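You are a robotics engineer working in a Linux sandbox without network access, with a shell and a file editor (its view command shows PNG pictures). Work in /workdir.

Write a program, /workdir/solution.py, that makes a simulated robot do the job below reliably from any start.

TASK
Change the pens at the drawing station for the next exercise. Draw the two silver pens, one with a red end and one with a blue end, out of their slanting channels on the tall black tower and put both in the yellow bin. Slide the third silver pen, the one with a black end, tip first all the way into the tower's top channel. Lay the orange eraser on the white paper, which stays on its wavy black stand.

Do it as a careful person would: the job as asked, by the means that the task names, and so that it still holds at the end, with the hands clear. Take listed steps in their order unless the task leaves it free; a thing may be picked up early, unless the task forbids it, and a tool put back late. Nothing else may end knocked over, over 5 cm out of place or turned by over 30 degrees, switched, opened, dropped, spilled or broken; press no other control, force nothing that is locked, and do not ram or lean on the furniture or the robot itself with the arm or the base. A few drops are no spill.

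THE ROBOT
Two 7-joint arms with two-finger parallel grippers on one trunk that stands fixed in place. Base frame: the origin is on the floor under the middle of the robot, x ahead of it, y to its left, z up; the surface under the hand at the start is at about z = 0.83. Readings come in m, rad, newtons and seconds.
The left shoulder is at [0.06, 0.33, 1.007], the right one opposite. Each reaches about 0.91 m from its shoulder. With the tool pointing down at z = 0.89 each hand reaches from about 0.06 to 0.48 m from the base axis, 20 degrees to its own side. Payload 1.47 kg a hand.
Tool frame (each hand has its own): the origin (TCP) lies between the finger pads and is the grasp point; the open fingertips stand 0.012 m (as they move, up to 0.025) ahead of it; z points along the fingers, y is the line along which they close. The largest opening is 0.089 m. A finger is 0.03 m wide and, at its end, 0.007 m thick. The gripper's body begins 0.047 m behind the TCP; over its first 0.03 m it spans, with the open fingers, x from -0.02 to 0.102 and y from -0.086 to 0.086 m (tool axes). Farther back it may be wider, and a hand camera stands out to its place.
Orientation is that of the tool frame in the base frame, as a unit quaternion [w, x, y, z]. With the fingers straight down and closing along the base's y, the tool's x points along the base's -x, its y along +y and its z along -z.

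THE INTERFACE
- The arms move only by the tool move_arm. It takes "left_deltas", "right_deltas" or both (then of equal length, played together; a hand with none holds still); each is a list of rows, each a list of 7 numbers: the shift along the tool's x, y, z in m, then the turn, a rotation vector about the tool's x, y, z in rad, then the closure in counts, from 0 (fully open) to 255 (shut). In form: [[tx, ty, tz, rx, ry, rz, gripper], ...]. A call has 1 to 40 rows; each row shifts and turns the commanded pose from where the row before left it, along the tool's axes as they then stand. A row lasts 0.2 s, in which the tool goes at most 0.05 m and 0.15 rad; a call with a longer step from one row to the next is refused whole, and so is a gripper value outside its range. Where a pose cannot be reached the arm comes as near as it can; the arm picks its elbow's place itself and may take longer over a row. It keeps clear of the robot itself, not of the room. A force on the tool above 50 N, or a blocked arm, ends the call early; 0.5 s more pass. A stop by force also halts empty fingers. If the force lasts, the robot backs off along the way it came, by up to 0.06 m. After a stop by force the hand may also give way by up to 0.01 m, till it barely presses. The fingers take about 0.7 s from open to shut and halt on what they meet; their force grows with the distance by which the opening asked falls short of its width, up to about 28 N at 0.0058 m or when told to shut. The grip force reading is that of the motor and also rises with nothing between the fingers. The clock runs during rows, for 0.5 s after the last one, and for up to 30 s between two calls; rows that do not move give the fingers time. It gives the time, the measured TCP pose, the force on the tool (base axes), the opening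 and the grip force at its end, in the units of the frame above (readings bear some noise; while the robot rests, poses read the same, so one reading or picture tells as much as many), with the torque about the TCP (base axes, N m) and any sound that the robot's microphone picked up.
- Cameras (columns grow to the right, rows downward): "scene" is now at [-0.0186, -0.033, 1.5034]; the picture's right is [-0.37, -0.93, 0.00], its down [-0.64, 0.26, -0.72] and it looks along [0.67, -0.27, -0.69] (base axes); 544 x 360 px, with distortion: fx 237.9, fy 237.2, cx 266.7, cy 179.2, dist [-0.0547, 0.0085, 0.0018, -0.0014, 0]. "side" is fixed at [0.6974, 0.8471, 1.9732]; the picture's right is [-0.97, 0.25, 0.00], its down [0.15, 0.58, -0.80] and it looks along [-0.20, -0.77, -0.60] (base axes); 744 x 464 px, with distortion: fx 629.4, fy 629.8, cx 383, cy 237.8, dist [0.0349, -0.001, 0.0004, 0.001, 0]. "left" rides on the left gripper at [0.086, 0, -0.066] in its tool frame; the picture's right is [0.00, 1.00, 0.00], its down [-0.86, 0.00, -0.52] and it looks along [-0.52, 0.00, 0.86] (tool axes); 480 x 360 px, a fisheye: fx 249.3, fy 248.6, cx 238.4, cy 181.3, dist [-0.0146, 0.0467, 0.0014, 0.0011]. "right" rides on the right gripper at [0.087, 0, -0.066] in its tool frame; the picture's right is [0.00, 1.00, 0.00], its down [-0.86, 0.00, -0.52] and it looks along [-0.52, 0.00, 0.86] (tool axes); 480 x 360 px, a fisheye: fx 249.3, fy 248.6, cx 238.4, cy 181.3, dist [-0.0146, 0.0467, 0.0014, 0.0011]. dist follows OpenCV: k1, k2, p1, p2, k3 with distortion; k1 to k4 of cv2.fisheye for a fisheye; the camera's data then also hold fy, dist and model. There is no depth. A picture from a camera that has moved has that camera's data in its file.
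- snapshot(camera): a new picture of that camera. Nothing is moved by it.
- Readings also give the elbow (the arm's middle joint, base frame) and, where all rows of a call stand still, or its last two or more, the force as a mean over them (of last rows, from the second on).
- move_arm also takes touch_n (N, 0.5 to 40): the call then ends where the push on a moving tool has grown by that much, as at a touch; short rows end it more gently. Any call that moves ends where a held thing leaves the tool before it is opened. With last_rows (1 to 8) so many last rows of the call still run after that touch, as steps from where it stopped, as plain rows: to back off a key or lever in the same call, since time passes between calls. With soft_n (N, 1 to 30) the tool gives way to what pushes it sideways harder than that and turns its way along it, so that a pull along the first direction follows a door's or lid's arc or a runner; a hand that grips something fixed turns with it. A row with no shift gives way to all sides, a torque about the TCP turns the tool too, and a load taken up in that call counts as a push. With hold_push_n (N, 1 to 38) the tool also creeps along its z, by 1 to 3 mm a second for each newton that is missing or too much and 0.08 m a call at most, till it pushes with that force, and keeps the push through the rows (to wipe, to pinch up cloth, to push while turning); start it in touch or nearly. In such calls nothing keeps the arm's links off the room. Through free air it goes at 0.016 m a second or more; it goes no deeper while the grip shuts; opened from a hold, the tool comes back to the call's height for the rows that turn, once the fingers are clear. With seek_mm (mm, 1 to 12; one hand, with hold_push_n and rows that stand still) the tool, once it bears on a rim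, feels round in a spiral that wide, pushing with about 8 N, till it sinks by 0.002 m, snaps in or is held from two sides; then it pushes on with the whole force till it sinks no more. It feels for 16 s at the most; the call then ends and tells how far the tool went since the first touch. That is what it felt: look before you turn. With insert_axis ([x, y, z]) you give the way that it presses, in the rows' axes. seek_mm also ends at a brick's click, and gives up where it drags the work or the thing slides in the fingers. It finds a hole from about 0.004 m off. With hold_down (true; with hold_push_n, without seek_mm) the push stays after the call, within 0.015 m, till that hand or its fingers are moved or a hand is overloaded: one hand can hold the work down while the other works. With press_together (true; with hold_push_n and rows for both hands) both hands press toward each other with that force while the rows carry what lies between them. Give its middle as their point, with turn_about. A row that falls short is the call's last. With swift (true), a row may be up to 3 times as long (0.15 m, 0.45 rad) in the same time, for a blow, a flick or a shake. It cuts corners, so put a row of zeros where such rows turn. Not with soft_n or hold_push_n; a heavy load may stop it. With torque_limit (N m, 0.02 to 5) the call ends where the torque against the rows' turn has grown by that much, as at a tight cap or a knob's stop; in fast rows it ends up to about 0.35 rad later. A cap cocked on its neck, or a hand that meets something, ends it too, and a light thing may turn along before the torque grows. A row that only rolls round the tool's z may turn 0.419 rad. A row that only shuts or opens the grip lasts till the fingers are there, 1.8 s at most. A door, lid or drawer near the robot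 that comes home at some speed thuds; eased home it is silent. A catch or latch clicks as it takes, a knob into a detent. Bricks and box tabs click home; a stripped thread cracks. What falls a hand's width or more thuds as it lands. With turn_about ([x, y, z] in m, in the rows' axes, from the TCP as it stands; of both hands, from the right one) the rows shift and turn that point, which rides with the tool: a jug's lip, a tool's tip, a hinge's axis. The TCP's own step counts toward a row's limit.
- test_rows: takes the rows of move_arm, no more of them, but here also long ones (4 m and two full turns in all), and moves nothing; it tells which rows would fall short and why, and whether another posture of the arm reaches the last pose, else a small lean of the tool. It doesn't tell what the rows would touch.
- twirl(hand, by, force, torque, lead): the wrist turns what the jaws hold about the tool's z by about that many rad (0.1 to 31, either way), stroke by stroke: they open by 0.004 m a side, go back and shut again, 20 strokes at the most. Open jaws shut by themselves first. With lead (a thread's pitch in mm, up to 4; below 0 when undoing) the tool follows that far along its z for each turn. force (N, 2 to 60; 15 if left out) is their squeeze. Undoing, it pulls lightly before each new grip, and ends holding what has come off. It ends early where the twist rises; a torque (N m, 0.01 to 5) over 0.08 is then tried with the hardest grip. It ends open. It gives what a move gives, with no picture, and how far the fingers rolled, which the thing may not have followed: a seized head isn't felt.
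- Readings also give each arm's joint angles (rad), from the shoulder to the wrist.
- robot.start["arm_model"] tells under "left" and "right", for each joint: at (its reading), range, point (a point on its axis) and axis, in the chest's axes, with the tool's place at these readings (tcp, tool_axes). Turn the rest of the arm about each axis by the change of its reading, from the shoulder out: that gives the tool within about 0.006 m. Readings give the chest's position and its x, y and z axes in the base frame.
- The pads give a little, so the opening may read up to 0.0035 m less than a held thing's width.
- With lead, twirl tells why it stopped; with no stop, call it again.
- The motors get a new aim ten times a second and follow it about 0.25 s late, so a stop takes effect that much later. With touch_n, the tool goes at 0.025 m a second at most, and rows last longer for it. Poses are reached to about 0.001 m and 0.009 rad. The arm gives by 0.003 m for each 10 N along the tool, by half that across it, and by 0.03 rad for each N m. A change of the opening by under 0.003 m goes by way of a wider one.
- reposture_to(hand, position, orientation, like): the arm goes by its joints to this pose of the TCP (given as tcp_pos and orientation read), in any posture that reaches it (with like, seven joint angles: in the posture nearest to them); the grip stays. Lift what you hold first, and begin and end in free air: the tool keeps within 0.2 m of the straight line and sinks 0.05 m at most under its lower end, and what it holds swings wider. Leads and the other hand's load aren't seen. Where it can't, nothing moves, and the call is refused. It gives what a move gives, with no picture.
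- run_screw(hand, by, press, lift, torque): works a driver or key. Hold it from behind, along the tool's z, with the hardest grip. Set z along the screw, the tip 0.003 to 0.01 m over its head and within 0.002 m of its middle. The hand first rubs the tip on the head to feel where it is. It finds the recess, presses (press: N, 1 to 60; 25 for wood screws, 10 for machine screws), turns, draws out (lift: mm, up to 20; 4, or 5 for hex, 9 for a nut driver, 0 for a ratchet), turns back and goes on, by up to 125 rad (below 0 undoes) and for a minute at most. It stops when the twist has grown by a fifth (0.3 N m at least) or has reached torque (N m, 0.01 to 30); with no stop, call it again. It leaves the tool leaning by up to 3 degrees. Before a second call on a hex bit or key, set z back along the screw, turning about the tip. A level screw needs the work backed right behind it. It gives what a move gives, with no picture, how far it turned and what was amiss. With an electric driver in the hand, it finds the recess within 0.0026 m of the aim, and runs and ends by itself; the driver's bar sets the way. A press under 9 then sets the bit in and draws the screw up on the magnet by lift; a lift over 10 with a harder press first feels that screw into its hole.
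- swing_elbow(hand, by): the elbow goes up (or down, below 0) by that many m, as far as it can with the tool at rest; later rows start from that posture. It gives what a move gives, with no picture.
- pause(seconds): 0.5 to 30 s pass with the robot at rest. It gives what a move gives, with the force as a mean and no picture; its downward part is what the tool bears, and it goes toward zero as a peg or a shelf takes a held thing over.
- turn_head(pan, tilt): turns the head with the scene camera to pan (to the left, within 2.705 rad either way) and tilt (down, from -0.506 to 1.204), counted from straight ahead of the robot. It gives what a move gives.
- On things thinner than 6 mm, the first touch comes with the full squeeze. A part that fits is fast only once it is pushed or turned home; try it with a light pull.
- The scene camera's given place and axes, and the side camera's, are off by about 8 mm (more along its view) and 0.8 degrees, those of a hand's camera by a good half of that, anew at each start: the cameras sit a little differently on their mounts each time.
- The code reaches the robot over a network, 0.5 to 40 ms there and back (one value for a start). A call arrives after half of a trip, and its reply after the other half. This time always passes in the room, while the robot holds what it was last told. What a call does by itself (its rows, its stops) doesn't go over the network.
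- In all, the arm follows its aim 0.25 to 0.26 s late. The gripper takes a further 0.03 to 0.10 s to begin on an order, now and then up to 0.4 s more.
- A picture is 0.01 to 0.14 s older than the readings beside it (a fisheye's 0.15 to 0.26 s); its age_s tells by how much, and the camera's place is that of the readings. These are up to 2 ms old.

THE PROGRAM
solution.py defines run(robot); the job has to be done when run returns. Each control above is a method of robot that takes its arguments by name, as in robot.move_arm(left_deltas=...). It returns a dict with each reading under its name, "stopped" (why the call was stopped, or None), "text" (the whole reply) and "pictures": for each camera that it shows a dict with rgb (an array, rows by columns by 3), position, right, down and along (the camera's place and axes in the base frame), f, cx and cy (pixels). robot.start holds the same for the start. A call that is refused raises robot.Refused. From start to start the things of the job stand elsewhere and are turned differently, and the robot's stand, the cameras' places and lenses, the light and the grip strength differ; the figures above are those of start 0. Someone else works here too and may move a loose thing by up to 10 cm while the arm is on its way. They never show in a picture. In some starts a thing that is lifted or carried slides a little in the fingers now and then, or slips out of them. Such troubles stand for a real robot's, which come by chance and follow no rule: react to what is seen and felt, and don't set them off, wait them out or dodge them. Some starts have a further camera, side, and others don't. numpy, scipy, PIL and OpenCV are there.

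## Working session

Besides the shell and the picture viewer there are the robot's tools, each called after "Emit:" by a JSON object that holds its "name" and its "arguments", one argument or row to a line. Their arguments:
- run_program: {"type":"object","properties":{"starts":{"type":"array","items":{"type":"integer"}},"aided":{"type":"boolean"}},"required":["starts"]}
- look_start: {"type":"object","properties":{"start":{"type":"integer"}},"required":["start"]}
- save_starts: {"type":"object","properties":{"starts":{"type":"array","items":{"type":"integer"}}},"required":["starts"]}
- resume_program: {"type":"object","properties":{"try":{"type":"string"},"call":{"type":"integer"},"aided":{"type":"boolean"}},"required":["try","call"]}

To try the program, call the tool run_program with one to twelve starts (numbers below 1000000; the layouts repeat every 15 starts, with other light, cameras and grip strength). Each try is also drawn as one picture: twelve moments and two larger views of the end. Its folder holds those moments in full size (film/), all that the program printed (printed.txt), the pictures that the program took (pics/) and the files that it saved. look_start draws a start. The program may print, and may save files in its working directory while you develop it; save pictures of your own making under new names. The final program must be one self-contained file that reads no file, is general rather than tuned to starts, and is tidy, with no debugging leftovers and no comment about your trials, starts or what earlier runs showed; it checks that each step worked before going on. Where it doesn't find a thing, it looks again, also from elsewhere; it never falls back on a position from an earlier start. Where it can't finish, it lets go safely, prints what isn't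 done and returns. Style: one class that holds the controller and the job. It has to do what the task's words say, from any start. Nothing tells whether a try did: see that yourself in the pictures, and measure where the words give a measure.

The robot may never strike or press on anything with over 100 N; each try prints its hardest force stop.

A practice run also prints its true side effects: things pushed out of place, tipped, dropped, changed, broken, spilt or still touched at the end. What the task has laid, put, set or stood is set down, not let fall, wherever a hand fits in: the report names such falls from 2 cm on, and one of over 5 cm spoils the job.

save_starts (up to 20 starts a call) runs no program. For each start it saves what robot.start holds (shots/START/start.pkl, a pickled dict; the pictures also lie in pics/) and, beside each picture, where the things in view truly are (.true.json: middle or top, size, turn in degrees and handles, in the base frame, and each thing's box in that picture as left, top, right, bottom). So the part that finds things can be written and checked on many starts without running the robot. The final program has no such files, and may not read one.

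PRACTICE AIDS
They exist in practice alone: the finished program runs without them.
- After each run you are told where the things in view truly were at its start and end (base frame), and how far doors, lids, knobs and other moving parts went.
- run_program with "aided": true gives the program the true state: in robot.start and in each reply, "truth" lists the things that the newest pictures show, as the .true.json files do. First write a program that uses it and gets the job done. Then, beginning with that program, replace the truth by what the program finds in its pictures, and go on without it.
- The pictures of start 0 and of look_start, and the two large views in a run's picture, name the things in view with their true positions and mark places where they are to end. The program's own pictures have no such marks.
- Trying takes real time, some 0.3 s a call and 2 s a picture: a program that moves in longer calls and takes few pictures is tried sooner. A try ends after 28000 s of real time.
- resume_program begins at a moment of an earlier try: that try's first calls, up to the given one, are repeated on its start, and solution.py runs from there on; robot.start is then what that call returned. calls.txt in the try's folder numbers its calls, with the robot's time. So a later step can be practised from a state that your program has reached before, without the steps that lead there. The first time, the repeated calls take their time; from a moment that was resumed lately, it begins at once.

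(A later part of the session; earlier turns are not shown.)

View /workdir/runs/009_start0/film.png

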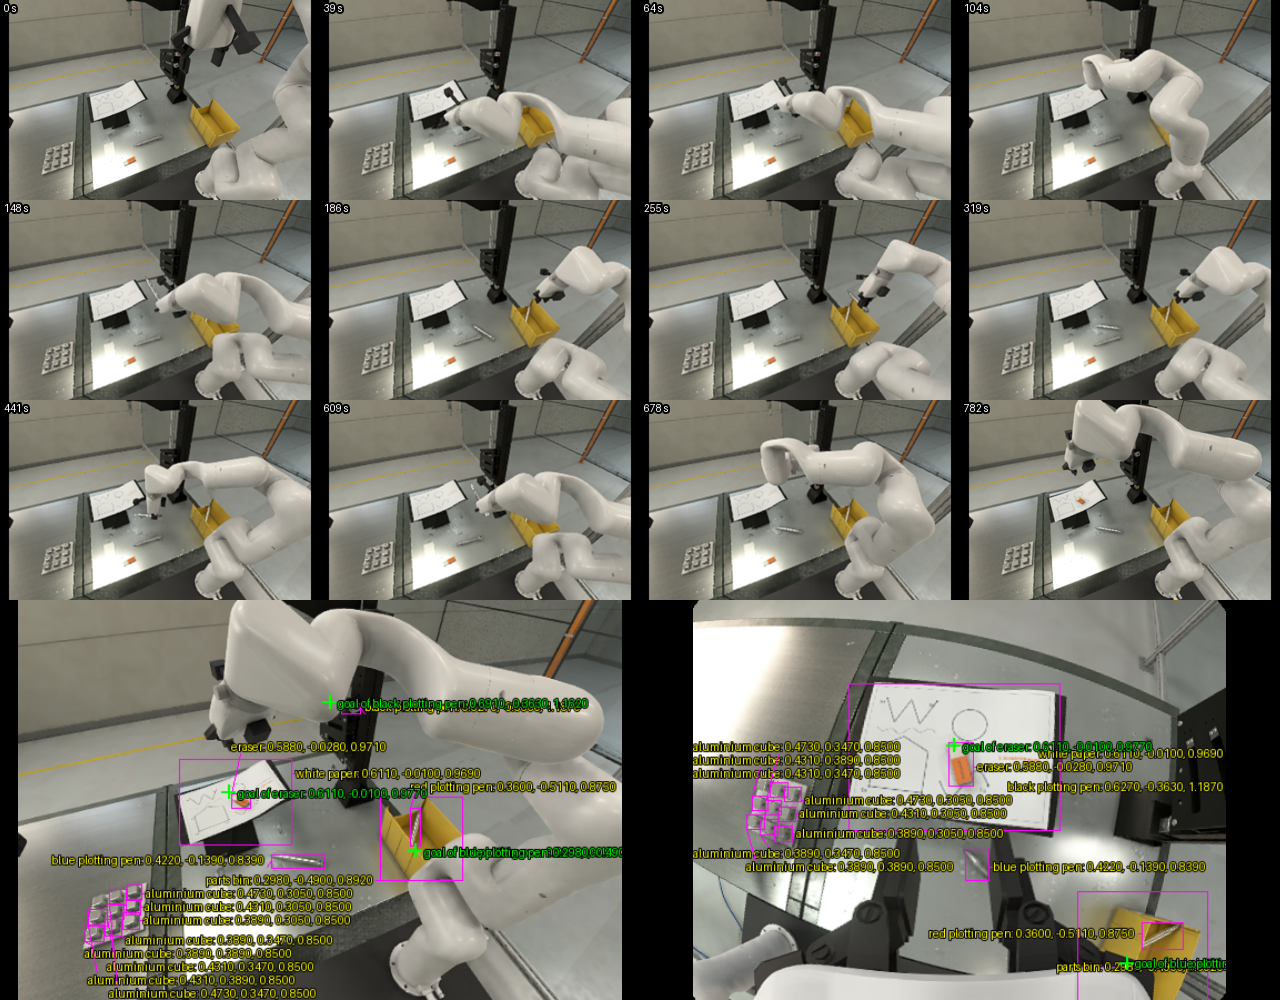

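```bash
cd /workdir && cat dev/mk.sh && wc -l dev/part*.py && cat dev/part1.py
```

```text
#!/bin/bash
cd /workdir/dev; cat part1.py part2.py part3.py $@ > ../solution.py; python3 -m py_compile ../solution.py && python3 -m pyflakes ../solution.py 2>/dev/null; wc -l ../solution.py
  312 dev/part1.py
  333 dev/part2.py
  400 dev/part3.py
 1045 total
"""Change the pens at the drawing station and lay the eraser on the paper.

The right arm does the job and its hand camera finds everything. Lengths are in metres and
angles in degrees unless they are said to be otherwise. A pose is a pair (position, axes).
"""
import itertools

import cv2
import numpy as np
from scipy import ndimage
from scipy.optimize import least_squares
from scipy.spatial.transform import Rotation

UP = np.array([0.0, 0.0, 1.0])

# The robot.
SHOULDER = np.array([0.06, -0.33, 1.007])
ARM_REACH = 0.635
WRIST_BEHIND_TCP = 0.247
WRIST_ASIDE = 0.076
FULL_OPENING = 0.089
FINGERTIP = 0.024
CAMERA = np.array([0.087, 0.0, -0.066])
CAMERA_SIGHT = np.array([-0.326, 0.0, 0.945])
NOMINAL_TABLE = 0.83
CARRY_HEIGHT = 0.25

# A pen, measured from the end face of its square head.
PEN_LENGTH = 0.165
PEN_HEAD = 0.020
PEN_SHAFT = 0.016
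PEN_RINGS = 0.1206
PEN_RING_GAP = 0.0052
PEN_SHAFT_GRIP = 0.041

# The tower, in its own axes: x points into the channels, and the origin is where the end face
# of a pen lies when it is all the way in the top channel. A channel is (seat, slope).
CHANNELS = {"top": (np.array([0.0, 0.0, 0.0]), 21.0),
            "middle": (np.array([-0.0005, 0.0, -0.0649]), 16.0)}
CHANNEL_MOUTH = 0.027
TOWER_SCREWS = np.array([[0.0310, 0.0146, -0.0445], [0.1902, 0.0146, -0.0627],
                         [0.0296, 0.0146, -0.1760]])
TOWER_ORIGIN_HEIGHT = 0.3864
TOWER_BOXES = [((0.0, -0.018, -0.08), (0.03, 0.018, 0.02)),
               ((0.02, -0.085, -0.40), (0.12, 0.0, 0.35)),
               ((0.02, -0.018, -0.20), (0.21, 0.018, 0.02)),
               ((0.018, -0.13, -0.40), (0.12, 0.0, -0.34)),
               ((0.02, -0.08, 0.24), (0.17, 0.26, 0.35)),
               ((0.09, 0.17, 0.16), (0.15, 0.23, 0.35))]

# The bin: half its length and width, its height, and the height of its low wall at +x.
BIN_SIZE = (0.114, 0.0725, 0.125, 0.065)
BIN_FLOOR = 0.004

ERASER_SIZE = (0.062, 0.022, 0.012)
ERASER_SLEEVE = 0.040
PAPER_SIZE = (0.21, 0.297)
PAPER_HEIGHT = 0.14

# Where the table is searched: (x and y in the tower's axes, lean of the hand).
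SEARCH_POINTS = [(-0.06, 0.20, 38), (-0.17, 0.0, 19), (-0.17, 0.24, 19), (-0.02, 0.36, 45), (-0.17, 0.42, 19),
                 (0.03, 0.12, 30), (-0.13, -0.15, 25), (-0.25, 0.10, 10), (0.08, 0.28, 52), (-0.10, 0.10, 19)]
ATTEMPTS = 7


class PenChanger:
    """The controller of the right arm and the job that it does."""

    def __init__(self, robot):
        self.robot = robot
        self.state = robot.start
        self.opening = FULL_OPENING
        self.mount = np.zeros(6)
        self.table = NOMINAL_TABLE
        self.tower = None
        self.pens_in_tower = {}
        self.places = {}
        self.searches = {}
        self.cargo = None

    # ------------------------------------------------------------------ geometry

    @staticmethod
    def turn(axis, degrees):
        return Rotation.from_euler(axis, degrees, degrees=True).as_matrix()

    @staticmethod
    def bearing(vector):
        return np.degrees(np.arctan2(vector[1], vector[0]))

    @staticmethod
    def nearest_angle(angle, reference):
        return reference + (angle - reference + 180) % 360 - 180

    def downward(self, yaw, lean=0.0, roll=0.0):
        """Axes with z down and x along yaw; a lean swings z out toward x."""
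        flipped = np.diag([1.0, -1.0, -1.0])
        return self.turn("z", yaw) @ flipped @ self.turn("x", roll) @ self.turn("y", lean)

    def yaw_of(self, axes):
        """The part of a turn away from downward(0) that is about the vertical."""
        quaternion = Rotation.from_matrix(axes @ self.downward(0).T).as_quat()
        return self.nearest_angle(2 * np.degrees(np.arctan2(quaternion[2], quaternion[3])), 0)

    def by_tower(self, *offset):
        return self.tower[0] + self.tower[1] @ offset

    def channel_pose(self, channel):
        """The seat of a channel, with axes that have x into it and z toward its far wall."""
        seat, slope = CHANNELS[channel]
        return self.by_tower(*seat), self.tower[1] @ self.turn("y", slope) @ self.turn("x", 90)

    # ------------------------------------------------------------------ arm and gripper

    def command(self, control, **arguments):
        self.state = getattr(self.robot, control)(**arguments)

    def pose(self):
        w, x, y, z = self.state["right_orientation"]
        return np.array(self.state["right_tcp_pos"]), Rotation.from_quat([x, y, z, w]).as_matrix()

    def is_at(self, position, axes):
        here, here_axes = self.pose()
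        return (np.linalg.norm(here - position) < 0.008
                and Rotation.from_matrix(here_axes.T @ axes).magnitude() < 0.05)

    def closure(self):
        return 255 * (1 - self.opening / FULL_OPENING)

    def grip(self, opening):
        self.opening = opening
        self.command("move_arm", right_deltas=[[0, 0, 0, 0, 0, 0, self.closure()]])

    def holds(self):
        return self.opening == 0 and self.state["right_gripper_width"] > 0.006

    def path(self, start, goal, wrist_turn, step):
        """Poses along a straight line that keep the last joint from winding past its end."""
        first = self.nearest_angle(self.yaw_of(start[1]), self.bearing(start[0] - SHOULDER) - wrist_turn)
        last = self.nearest_angle(self.yaw_of(goal[1]), self.bearing(goal[0] - SHOULDER))
        if abs(self.nearest_angle(last - first, 0)) < 17:
            last = self.nearest_angle(last, first)
        upright = self.turn("z", -first) @ start[1]
        swing = Rotation.from_matrix(upright.T @ self.turn("z", -last) @ goal[1]).as_rotvec()
        angle = np.linalg.norm(swing) + np.radians(abs(last - first))
        count = int(np.ceil(max(1, np.linalg.norm(goal[0] - start[0]) / step, angle / 0.14)))
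        return [(start[0] + share * (goal[0] - start[0]),
                 self.turn("z", first + share * (last - first)) @ upright
                 @ Rotation.from_rotvec(share * swing).as_matrix())
                for share in np.linspace(0, 1, count + 1)]

    def path_to(self, goal, step=0.04):
        return self.path(self.pose(), goal, np.degrees(self.state["right_joint angles"][6]), step)

    def move(self, position, axes=None, step=0.04, **guard):
        """Go straight to a pose; tells whether the hand got there unhindered."""
        axes = self.pose()[1] if axes is None else axes
        for _ in range(2):
            poses = self.path_to((position, axes), step)
            rows = [[*(a[1].T @ (b[0] - a[0])).tolist(),
                     *Rotation.from_matrix(a[1].T @ b[1]).as_rotvec().tolist(), self.closure()]
                    for a, b in zip(poses, poses[1:])]
            for first in range(0, len(rows), 40):
                self.command("move_arm", right_deltas=rows[first:first + 40], **guard)
                if self.state["stopped"]:
                    break
            if "left the tool" not in (self.state["stopped"] or "") or self.cargo:
                break
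        return not self.state["stopped"] and self.is_at(position, axes)

    def touched(self):
        return "force" in (self.state["stopped"] or "")

    def settle(self, position, axes):
        """Take out the small error that a longer move leaves."""
        for _ in range(2):
            if np.linalg.norm(self.pose()[0] - position) > 0.0008:
                self.move(position, axes, touch_n=8)

    def back_away(self, distance):
        position, axes = self.pose()
        self.move(position - distance * axes[:, 2], step=0.025)

    def rise(self):
        position = self.pose()[0]
        if position[2] < self.table + CARRY_HEIGHT - 0.01:
            self.move(np.r_[position[:2], self.table + CARRY_HEIGHT])

    def raise_elbow(self):
        try:
            self.command("swing_elbow", hand="right", by=0.3)
        except self.robot.Refused:
            pass

    def check_cargo(self):
        if self.cargo and not self.holds():
            name, self.cargo = self.cargo["name"], None
            raise RuntimeError(f"the {name} slipped out of the fingers")

    def reach(self, position, axes):
        """Go to a pose in free air, with the elbow up."""
        for _ in range(3):
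            arrived = self.move(position, axes)
            self.check_cargo()
            if self.touched():
                raise RuntimeError("the hand met something on its way")
            if not arrived or self.state["right_elbow"][2] < SHOULDER[2] + 0.26:
                self.raise_elbow()
            if arrived:
                return
        raise RuntimeError("the arm does not reach a pose")

    def travel(self, position, axes):
        """Go to a pose in free air, round by the open side of the tower where that is safer."""
        self.rise()
        here, goal = self.pose(), (position, axes)
        routes = [[goal]]
        if self.tower:
            back = self.by_tower(-0.21, 0.05, -0.05)
            routes += [[(here[0], axes), goal], [(position, here[1]), goal], [(back, axes), goal],
                       [(back, here[1]), (back, axes), goal]]
        wrist_turn = np.degrees(self.state["right_joint angles"][6])
        margins = []
        for route in routes:
            poses = self.path(here, route[0], wrist_turn, 0.04)
            for start, end in zip(route, route[1:]):
                poses += self.path(start, end, 0, 0.04)
            ends = min(0.03, self.margin([here, goal]))
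            margins.append(min(self.margin(poses) - ends, -0.005))
            if margins[-1] == -0.005:
                break
        for waypoint in routes[int(np.argmax(margins))]:
            self.reach(*waypoint)

    # ------------------------------------------------------------------ room for the hand

    def hand_balls(self, opening):
        """The hand and the wrist as rows of (x, y, z, radius) in the tool's axes."""
        half = opening / 2
        balls = [(x, half + 0.004, 0.018, 0.005) for x in (-0.01, 0.01)]
        balls += [(x, half + 0.007, z, 0.007) for x in (-0.008, 0.008) for z in (0.0, -0.02)]
        balls += [(0, half + 0.02, -0.04, 0.013), (0, 0.9 * half + 0.031, -0.065, 0.014),
                  (0, 0.015, -0.11, 0.038), (0, 0.01, -0.15, 0.042), (0, 0, -0.2, 0.05),
                  (0, 0, -0.26, 0.06), (0.045, 0, -0.08, 0.025), (0.085, 0, -0.07, 0.025)]
        return np.vstack([balls, np.array(balls) * [1, -1, 1, 1]])

    def obstacles(self, but):
        """Boxes (pose, lower corner, upper corner) round everything that has been found."""
        boxes = [(self.tower, *box) for box in TOWER_BOXES] if self.tower else []
        for name, place in self.places.items():
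            if name == "bin":
                x, y, high, low = BIN_SIZE
                corners = [((-x, -y, -high), (x, 0.004 - y, 0)), ((-x, y - 0.004, -high), (x, y, 0)),
                           ((-x, -y, -high), (0.004 - x, y, 0)), ((x - 0.004, -y, -low), (x, y, 0)),
                           ((-x, -y, -high), (0.012 - x, y, 0.02 - high))]
            elif name == "paper":
                corners = [((-0.115, -0.165, -0.03), (0.115, 0.165, 0.025)),
                           ((-0.105, -0.06, 0), (0.105, 0.06, PAPER_HEIGHT))]
            else:
                half = np.array(ERASER_SIZE if name == "eraser" else (PEN_LENGTH, PEN_HEAD, PEN_HEAD)) / 2
                corners = [(-half, half)]
            if name != but:
                boxes += [(place, *box) for box in corners]
        return boxes

    def margin(self, poses, opening=None, but=None):
        """The least room that the hand and its load have at these poses, or that the arm has to spare."""
        balls = self.hand_balls(opening or self.state["right_gripper_width"])
        if self.cargo:
            centre, axes = self.cargo["pose"]
            along = np.linspace(-1, 1, 9) * (self.cargo["length"] / 2 - 0.008)
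            balls = np.vstack([balls, np.c_[centre + np.outer(along, axes[:, 0]), np.full(9, 0.008)]])
        points = np.array([position + balls[:, :3] @ axes.T for position, axes in poses])
        least = min(self.spare_reach(*pose) for pose in poses)
        for (origin, axes), lower, upper in self.obstacles(but):
            local = (points - origin) @ axes
            outside = np.maximum(np.subtract(lower, local), local - upper)
            distance = np.linalg.norm(np.maximum(outside, 0), axis=2) + np.minimum(outside.max(axis=2), 0)
            least = min(least, (distance - balls[:, 3]).min())
        return least

    @staticmethod
    def spare_reach(position, axes):
        wrist = position - WRIST_BEHIND_TCP * axes[:, 2] - SHOULDER
        along = wrist @ axes[:, 2]
        across = np.linalg.norm(wrist - along * axes[:, 2]) - WRIST_ASIDE
        return ARM_REACH + 0.01 - np.hypot(along, across)

    def approach(self, position, axes, slanting):
        """The poses (overhead, near, there) on the way down to a pose by the table."""
        near = position - 0.11 * (axes[:, 2] if slanting else -UP)
        overhead = np.r_[near[:2], max(near[2], self.table + CARRY_HEIGHT)]
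        return [(overhead, axes), (near, axes), (position, axes)]

    def best_option(self, options, opening, slanting, but=None):
        """Of options (cost, pose, ...), the cheapest once tight room and a wound wrist are counted in."""
        best, best_cost = None, np.inf
        for option in sorted(options, key=lambda option: option[0]):
            cost, (position, axes) = option[:2]
            if cost >= best_cost:
                break
            overhead, near, there = (pose[0] for pose in self.approach(position, axes, slanting))
            line = np.vstack([np.linspace(overhead, near, 7), np.linspace(near, there, 9)])
            room = self.margin([(point, axes) for point in line], opening, but)
            winding = abs(self.nearest_angle(self.yaw_of(axes) - self.bearing(position - SHOULDER), 0))
            cost += 400 * max(0, 0.008 - room) + 2000 * max(0, -room) + max(0, winding - 150) / 2
            if room > -0.012 and cost < best_cost:
                best, best_cost = option, cost
        if best is None:
            raise RuntimeError("there is no room for the hand")
        return best
```

```bash
cd /workdir && cat dev/part2.py
```

```text
    # ------------------------------------------------------------------ the hand camera

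    def look(self):
        """A picture taken at rest, with its colour cast taken out."""
        self.command("pause", seconds=0.5)
        return self.develop(self.robot.snapshot(camera="right")["pictures"]["right"])

    @staticmethod
    def develop(picture):
        rgb = picture["rgb"].astype(np.float32)
        grey = rgb.mean(axis=2)
        plain = (grey > 40) & (grey < 235) & (np.ptp(rgb, axis=2) < 0.35 * grey)
        if plain.any():
            rgb /= np.median(rgb[plain] / grey[plain, None], axis=0)
        red, green, blue = np.moveaxis(rgb, 2, 0)
        total = red + green + blue + 60
        axes = Rotation.from_matrix(np.c_[picture["right"], picture["down"], picture["along"]])
        return {"position": np.array(picture["position"]), "axes": axes.as_matrix(),
                "lens": np.array([[picture["f"], 0, picture["cx"]], [0, picture["fy"], picture["cy"]],
                                  [0, 0, 1]]),
                "dist": np.array(picture["dist"], float), "grey": grey, "white": rgb.min(axis=2),
                "red": (red - green - np.abs(green - blue)) / total,
                "blue": (blue - np.maximum(red, green)) / total,
                "yellow": (green - blue - np.maximum(red - green, 0) / 2) / total,
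                "orange": np.minimum(1.5 * (red - green) - 0.5 * (green - blue), 3 * (green - blue)) / total}

    def eye(self, view):
        """The camera's pose, corrected for how it sits on its mount."""
        return (view["position"] + view["axes"] @ self.mount[:3],
                view["axes"] @ Rotation.from_rotvec(self.mount[3:]).as_matrix())

    def project(self, view, points):
        position, axes = self.eye(view)
        local = (np.asarray(points) - position) @ axes
        radius = np.linalg.norm(local[..., :2], axis=-1) + 1e-12
        angle = np.arctan2(radius, local[..., 2])
        bent = angle * np.polyval([*view["dist"][::-1], 1], np.minimum(angle, 1.4) ** 2)
        return local[..., :2] * (bent / radius)[..., None] * np.diag(view["lens"])[:2] + view["lens"][:2, 2]

    def ray(self, view, pixel):
        flat = cv2.fisheye.undistortPoints(np.array([[pixel[:2]]], float), view["lens"], view["dist"])
        position, axes = self.eye(view)
        return position, axes @ [*flat[0, 0], 1]

    def at_height(self, view, pixel, height):
        position, direction = self.ray(view, pixel)
        return position + direction * (height - position[2]) / direction[2]

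    def sample(self, view, layer, points):
        """A layer of the picture where these points show in it; NaN where they don't."""
        pixels = self.project(view, points)
        return ndimage.map_coordinates(view[layer], [pixels[..., 1], pixels[..., 0]], order=1, cval=np.nan)

    @staticmethod
    def grid(centre, half_size, step, axes=np.eye(3)):
        """Points on a square in the x-y plane of some axes; the first index runs along y, the second along x."""
        x, y = np.meshgrid(*2 * [np.arange(-half_size, half_size + step / 2, step)])
        return np.stack([x, y, 0 * x], axis=-1) @ axes.T + centre

    @staticmethod
    def coloured_spots(view, colour):
        """Rows of (column, row, area) of the small red or blue patches in a picture."""
        tint = cv2.GaussianBlur(view[colour], (0, 0), 0.7)
        labels, _ = ndimage.label(tint > (0.07 if colour == "red" else 0.04))
        spots = []
        for number, box in enumerate(ndimage.find_objects(labels), 1):
            values = tint[box] * (labels[box] == number)
            weights = np.clip(values / values.max() - 0.35, 0, 0.3) / 0.3
            if 4 <= weights.sum() <= 600:
                row, column = ndimage.center_of_mass(weights)
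                spots.append((box[1].start + column, box[0].start + row, weights.sum()))
        return np.reshape(spots, (-1, 3))

    @staticmethod
    def bright_studs(view):
        """The middles of small bright discs on a dark ground."""
        grey = cv2.resize(view["grey"], None, fx=2, fy=2, interpolation=cv2.INTER_CUBIC)
        ground = ndimage.grey_opening(cv2.GaussianBlur(grey, (0, 0), 1), size=45)
        mask = ndimage.binary_fill_holes((grey > ground + 45) & (ground < 120))
        _, _, stats, middles = cv2.connectedComponentsWithStats(mask.astype(np.uint8))
        width, height, area = stats[:, 2:].T
        discs = ((area > 25) & (area < 1500) & (area > 0.55 * width * height)
                 & (np.maximum(width, height) < 2.2 * np.minimum(width, height)))
        return (middles[discs] - 0.5) / 2

    # ------------------------------------------------------------------ finding the tower

    def spot_pen_ends(self, view):
        """The red and blue end dots, one over the other: (place of the upper, {channel: (colour, pixel)})."""
        best, best_area = None, 0
        spots = {colour: self.coloured_spots(view, colour) for colour in ("red", "blue")}
        height = self.table + TOWER_ORIGIN_HEIGHT
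        for upper, lower in itertools.permutations(spots):
            for high, low in itertools.product(spots[upper], spots[lower]):
                place = self.at_height(view, high, height)
                under = self.at_height(view, low, height + CHANNELS["middle"][0][2])
                sight = place - self.eye(view)[0]
                size = np.sqrt(max(high[2], low[2])) * np.linalg.norm(sight) / view["lens"][0, 0]
                area = high[2] * low[2]
                if (sight @ view["axes"][:, 2] > 0 and np.linalg.norm(sight) < 0.6 and 0.004 < size < 0.016
                        and np.linalg.norm((place - under)[:2]) < 0.025 and area > best_area):
                    best, best_area = (place, {"top": (upper, high[:2]), "middle": (lower, low[:2])}), area
        return best

    def fit_tower(self, sightings):
        """Fit the tower's pose and the camera's mount to sightings (view, tower point, pixel).

        A pen has some play across its channel, so each end dot gets an offset of its own.
        Returns the largest error in pixels.
        """
        def errors(values):
            self.mount = values[:6].copy()
            self.tower = values[6:9].copy(), self.turn("z", np.degrees(values[9]))
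            misses = []
            for view, point, pixel in sightings:
                play = sum(offset for offset, (seat, _) in zip(values[10:], CHANNELS.values()) if point is seat)
                misses.append(self.project(view, self.by_tower(*point + [0, play, 0])) - pixel)
            return np.r_[np.ravel(misses) / 0.35, values[:6] / 0.005, values[9] / 0.3, values[10:] / 0.002]

        guess = np.r_[self.mount, self.tower[0], np.radians(self.bearing(self.tower[1][:, 0])), 0, 0]
        fit = least_squares(errors, guess, x_scale=0.001)
        return 0.35 * np.abs(errors(fit.x)[:2 * len(sightings)]).max()

    def spot_screws(self, view, gate, yaws):
        """Sightings of the screws on the tower's side, for the best of some further turns of the tower."""
        studs = self.bright_studs(view)
        best, best_miss = [], np.inf
        for yaw in yaws if len(studs) else ():
            pixels = self.project(view, self.tower[0] + TOWER_SCREWS @ (self.turn("z", yaw) @ self.tower[1]).T)
            misses = np.linalg.norm(pixels[:, None] - studs, axis=2)
            total = np.minimum(misses.min(axis=1), gate).sum()
            if total < best_miss:
                best_miss = total
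                best = [(view, screw, studs[miss.argmin()])
                        for screw, miss in zip(TOWER_SCREWS, misses) if miss.min() < gate]
        return best

    def measure_tower(self, shift):
        """Look at the tower from in front, at a slant and from the side; tells whether the views agree."""
        sightings = []
        for offset, yaw, lean in (((-0.11, 0.025, -0.02), -15, 55), ((-0.06, 0.095, -0.04), -45, 63)):
            self.reach(self.by_tower(*offset + shift), self.tower[1] @ self.downward(yaw, lean))
            view = self.look()
            ends = self.spot_pen_ends(view)
            if ends is None:
                return False
            self.tower = ends[0], self.tower[1]
            self.pens_in_tower = {f"{colour} pen": channel for channel, (colour, _) in ends[1].items()}
            sightings += [(view, CHANNELS[channel][0], pixel) for channel, (_, pixel) in ends[1].items()]
        self.fit_tower(sightings)
        screws = self.spot_screws(view, 12, range(-25, 26))
        if len(screws) < 2 or self.fit_tower(sightings + screws) > 2:
            return False
        self.reach(self.by_tower(*(-0.03, 0.08, -0.01) + shift), self.channel_pose("top")[1])
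        side_screws = self.spot_screws(self.look(), 30, [0])
        return bool(side_screws) and self.fit_tower(sightings + screws + side_screws) < 2

    def find_tower(self):
        self.reach(np.array([0.33, -0.30, max(1.28, self.pose()[0][2])]), self.downward(0))
        looks = [(0.36, -0.30, -25), (0.34, -0.42, -10), (0.36, -0.18, -10), (0.30, -0.45, -45), (0.30, -0.15, 20)]
        shifts = [(0, 0, 0), (-0.015, 0.01, 0.012), (-0.02, 0.015, -0.012)]
        for (x, y, yaw), shift in zip(2 * looks, itertools.cycle(shifts)):
            self.mount, self.tower = np.zeros(6), None
            self.reach(np.array([x, y, self.table + 0.47]), self.downward(yaw, 57))
            ends = self.spot_pen_ends(self.look())
            if ends is not None:
                self.tower = ends[0], np.eye(3)
                if self.measure_tower(np.array(shift)):
                    self.table = self.tower[0][2] - TOWER_ORIGIN_HEIGHT
                    return
        self.tower = None
        raise RuntimeError("the tower with its two pens was not found")

    # ------------------------------------------------------------------ finding the other things

    def spot_bin(self, view):
        """The bin's pose, from fitting its outline to the yellow in a picture."""
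        eye, step = self.eye(view)[0], 0.003
        grid = self.grid(np.r_[eye[:2], self.table], 0.6, step)
        tint = self.sample(view, "yellow", grid)
        labels, count = ndimage.label(ndimage.binary_opening(tint > 0.09, iterations=2))
        sizes = np.bincount(labels.ravel())[1:]
        if count == 0 or sizes.max() * step ** 2 < 0.012:
            return None
        patches = np.isin(labels, 1 + np.flatnonzero(sizes > 0.1 * sizes.max()))
        yellow = ndimage.binary_fill_holes((tint > 0.09) & ndimage.binary_dilation(patches, iterations=3))
        maybe_hidden = (self.sample(view, "grey", grid) < 55) | (self.project(view, grid)[..., 1] > 320)
        against = np.nan_to_num(np.clip((0.07 - tint) / 0.03, 0, 1)) * np.where(maybe_hidden, 0.2, 1)
        votes = np.where(yellow, 1, -against).astype(np.float32)
        x, y, high, low = BIN_SIZE
        floor = np.array([(x, y, 0), (-x, y, 0), (-x, -y, 0), (x, -y, 0)])
        faces = np.array([floor] + [[a, b, b + UP * height, a + UP * height] for a, b, height
                                    in zip(floor, np.roll(floor, -1, axis=0), (high, high, high, low))])

        def agreement(values):
            corners = faces @ self.turn("z", values[2]).T + [*values[:2], self.table]
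            shadow = eye[:2] + (corners - eye)[..., :2] * (self.table - eye[2]) / (corners - eye)[..., 2:]
            outline = np.zeros(votes.shape, np.uint8)
            for face in (shadow - grid[0, 0, :2]) / step:
                cv2.fillConvexPoly(outline, np.round(16 * face).astype(np.int32), 1, shift=4)
            return cv2.mean(votes, outline)[0] * cv2.countNonZero(outline) / yellow.sum()

        def climb(values, strides):
            score = agreement(values)
            for stride in strides:
                moves = np.vstack([np.eye(3), -np.eye(3)]) * [stride, stride, 400 * stride]
                while True:
                    scores = [agreement(values + move) for move in moves]
                    if max(scores) <= score:
                        break
                    score, values = max(scores), values + moves[np.argmax(scores)]
            return score, values

        middle = eye[:2] + (grid[yellow].mean(axis=0) - eye)[:2] * (1 - high / 2 / (eye[2] - self.table))
        rough = sorted((climb(np.r_[middle, yaw], (0.02, 0.008)) for yaw in range(0, 360, 30)), key=lambda fit: -fit[0])
        fits = [climb(values + [0, 0, flip], (0.004, 0.002, 0.001)) for _, values in rough[:2] for flip in (0, 180)]
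        score, values = max(fits, key=lambda fit: fit[0])
        return (np.r_[values[:2], self.table], self.downward(values[2])) if score > 0.75 else None

    def head_dots(self, view, name, centre, radius, axes=np.eye(3)):
        """(place, contrast) of what looks like the dot on a pen's head, in a plane round a centre."""
        colour, grid = name.split()[0], self.grid(centre, radius, 0.001, axes)
        grey, red, blue = (cv2.GaussianBlur(self.sample(view, layer, grid), (0, 0), 1)
                           for layer in ("grey", "red", "blue"))
        mark = {"black": -np.log(grey + 15), "red": 5 * np.maximum(red, 0), "blue": 6 * np.maximum(blue, 0)}[colour]
        ring = [np.roll(mark, (round(6.5 * np.cos(angle)), round(6.5 * np.sin(angle))), (0, 1))
                for angle in np.arange(8) * np.pi / 4]
        contrast = np.nan_to_num(mark - np.mean(ring, axis=0) - 3 * np.std(ring, axis=0))
        if colour == "black":
            contrast[(red > 0.04) | (blue > 0.035) | (np.mean(ring, axis=0) > -np.log(85))] = 0
        peaks = np.argwhere((contrast == ndimage.maximum_filter(contrast, 9)) & (contrast > 0.1))
        dots = []
        for row, column in sorted(peaks, key=lambda peak: -contrast[tuple(peak)])[:20]:
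            window = np.s_[max(row - 4, 0):row + 5, max(column - 4, 0):column + 5]
            weights = np.nan_to_num(np.maximum(mark[window] - mark[row, column] + contrast[row, column] / 2, 0))
            dots.append((np.tensordot(weights, grid[window]) / weights.sum(), contrast[row, column]))
        return dots

    def shaft_scores(self, view, dot, yaws):
        """For each direction from a head's dot: (how well a shaft shows there, how sharp its edges are).

        A shaft is a bright ridge between dark flanks on plain ground, and it stops at the pen's ends.
        """
        along = np.r_[np.linspace(-0.05, -0.028, 8), np.linspace(0.018, 0.112, 24), np.linspace(0.168, 0.19, 8)]
        x, y = np.meshgrid(along, np.linspace(-0.027, 0.027, 37), indexing="ij")
        strip = np.stack([x, y, np.full_like(x, -0.008)], axis=-1)
        grey = self.sample(view, "grey", np.array([dot + strip @ self.turn("z", yaw).T for yaw in yaws]))
        profiles = np.median(np.log(grey + 15).reshape(len(yaws), 5, 8, -1), axis=2)
        middle = profiles[..., 9:28]
        flanks = np.maximum(np.minimum.accumulate(middle, axis=2),
                            np.minimum.accumulate(middle[..., ::-1], axis=2)[..., ::-1])
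        ridges = np.nan_to_num((middle - flanks)[..., 5:14].max(axis=2))
        ridge = (ridges[:, 1:4].min(axis=1) + np.median(ridges[:, 1:4], axis=1)) / 2 - ridges[:, ::4].max(axis=1)
        slopes = np.nan_to_num(np.diff(profiles[:, 1:4], axis=2), nan=0.1)
        sides = np.abs([slopes[..., :7], slopes[..., -7:]]).mean(axis=(2, 3))
        clutter = 0.02 + sides.min(axis=0) + 0.3 * sides.max(axis=0)
        return np.sqrt(np.maximum(ridge, 0)) / clutter, (slopes[..., 9:27].mean(axis=1) ** 2).sum(axis=1)

    def spot_pen(self, view, name, centre, radius):
        """The pose of a pen that lies flat with its head within a radius of a centre."""
        best, best_score = None, 4.5
        yaws = np.arange(0, 360, 2.5)
        for dot, contrast in self.head_dots(view, name, np.r_[centre[:2], self.table + 0.021], radius):
            scores = self.shaft_scores(view, dot, yaws)[0] * np.sqrt(min(contrast, 0.7))
            if scores.max() > best_score:
                best, best_score = (dot, yaws[scores.argmax()]), scores.max()
        if best is None:
            return None
        dot, yaws = best[0], best[1] + np.arange(-5, 5.1, 0.25)
        axes = self.downward(yaws[self.shaft_scores(view, dot, yaws)[1].argmax()])
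        return dot + axes @ [(PEN_LENGTH - PEN_HEAD) / 2, 0, 0.012], axes

    def spot_eraser(self, view, centre, radius):
        """The pose of the eraser, if it lies on a surface at the height of a centre, within a radius."""
        step = 0.001
        grid = self.grid(centre + UP * ERASER_SIZE[2], radius, step)
        orange = cv2.GaussianBlur(np.nan_to_num(self.sample(view, "orange", grid)), (0, 0), 1.5)
        best, best_miss = None, 1
        for level in (0.04, 0.07, 0.11):
            mask = cv2.morphologyEx((orange > level).astype(np.uint8), cv2.MORPH_CLOSE, np.ones((5, 5)))
            for contour in cv2.findContours(mask, cv2.RETR_EXTERNAL, cv2.CHAIN_APPROX_NONE)[0]:
                middle, sides, angle = cv2.minAreaRect(contour)
                length, width = step * max(sides), step * min(sides)
                fill = cv2.contourArea(contour) / max(sides[0] * sides[1], 1)
                miss = max(abs(length - ERASER_SLEEVE) / 0.012, abs(width - ERASER_SIZE[1]) / 0.012, (1 - fill) / 0.3)
                if miss < best_miss:
                    best, best_miss = (middle, angle + 90 * (sides[1] > sides[0])), miss
        if best is None:
            return None
        sleeve, axes = grid[0, 0] + step * np.r_[best[0], 0], self.downward(best[1])
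        ends = [np.nan_to_num(self.sample(view, "white", sleeve + np.outer(way * np.linspace(0.025, 0.037, 7), axes[:, 0]))).mean()
                for way in (1, -1)]
        toward_bare_end = np.clip(10 * (ends[0] - ends[1]) / (sum(ends) + 1), -1, 1)
        return sleeve + axes @ [0.008 * toward_bare_end, 0, ERASER_SIZE[2] / 2], axes

    def spot_paper(self, view):
        """The pose of the paper: a white patch of its size at the stand's height."""
        step = 0.003
        grid = self.grid(np.r_[self.eye(view)[0][:2], self.table + PAPER_HEIGHT], 0.6, step)
        white = ndimage.grey_closing(np.nan_to_num(self.sample(view, "white", grid)), size=3)
        best, best_miss = None, 1
        for level in range(100, 250, 8):
            mask = cv2.morphologyEx((white > level).astype(np.uint8), cv2.MORPH_OPEN, np.ones((9, 9)))
            for contour in cv2.findContours(mask, cv2.RETR_EXTERNAL, cv2.CHAIN_APPROX_SIMPLE)[0]:
                middle, sides, angle = cv2.minAreaRect(contour)
                fill = cv2.contourArea(contour) / max(sides[0] * sides[1], 1)
                miss = max(*np.abs(step * np.sort(sides) - PAPER_SIZE) / 0.05, (1 - fill) / 0.2)
                if miss < best_miss:
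                    best, best_miss = (middle, angle + 90 * (sides[0] > sides[1])), miss
        return best and (grid[0, 0] + step * np.r_[best[0], 0], self.downward(best[1]))

    def spot_pen_in_hand(self, name):
        """Where the middle of a pen held by its shaft lies in the tool's axes, from its rings and its dot."""
        view, (position, axes) = self.look(), self.pose()
        eye = (self.eye(view)[0] - position) @ axes
        depth, step = self.cargo["pose"][0][2], 0.0002
        x, y = np.meshgrid(np.arange(0.05, 0.115, step), np.linspace(-0.004, 0.004, 9), indexing="ij")
        top = np.stack([x, y, np.full_like(x, depth - PEN_SHAFT / 2)], axis=-1)
        grey = np.log(self.sample(view, "grey", position + top @ axes.T) + 15)
        lines = np.minimum(np.roll(grey, 9, axis=0), np.roll(grey, -9, axis=0)) - grey
        gap = round(PEN_RING_GAP / 2 / step)
        pairs = np.nan_to_num(np.minimum(np.roll(lines, gap, axis=0), np.roll(lines, -gap, axis=0))).mean(axis=1)
        if pairs.max() < 0.15:
            return None
        rings = top[pairs.argmax(), 4]
        expected = [rings[0] - PEN_RINGS + PEN_HEAD / 2, 0, depth - PEN_HEAD / 2]
        dots = [(dot - position) @ axes for dot, _ in self.head_dots(view, name, position + axes @ expected, 0.025, axes)]
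        dots = [dot for dot in dots if abs(dot[1]) < 0.005]
        if dots:
            sight = dots[0] - eye
            depth = eye[2] + sight[2] * (expected[0] - eye[0]) / sight[0] + PEN_HEAD / 2
        return np.array([rings[0] - PEN_RINGS + PEN_LENGTH / 2, 0, depth])
```

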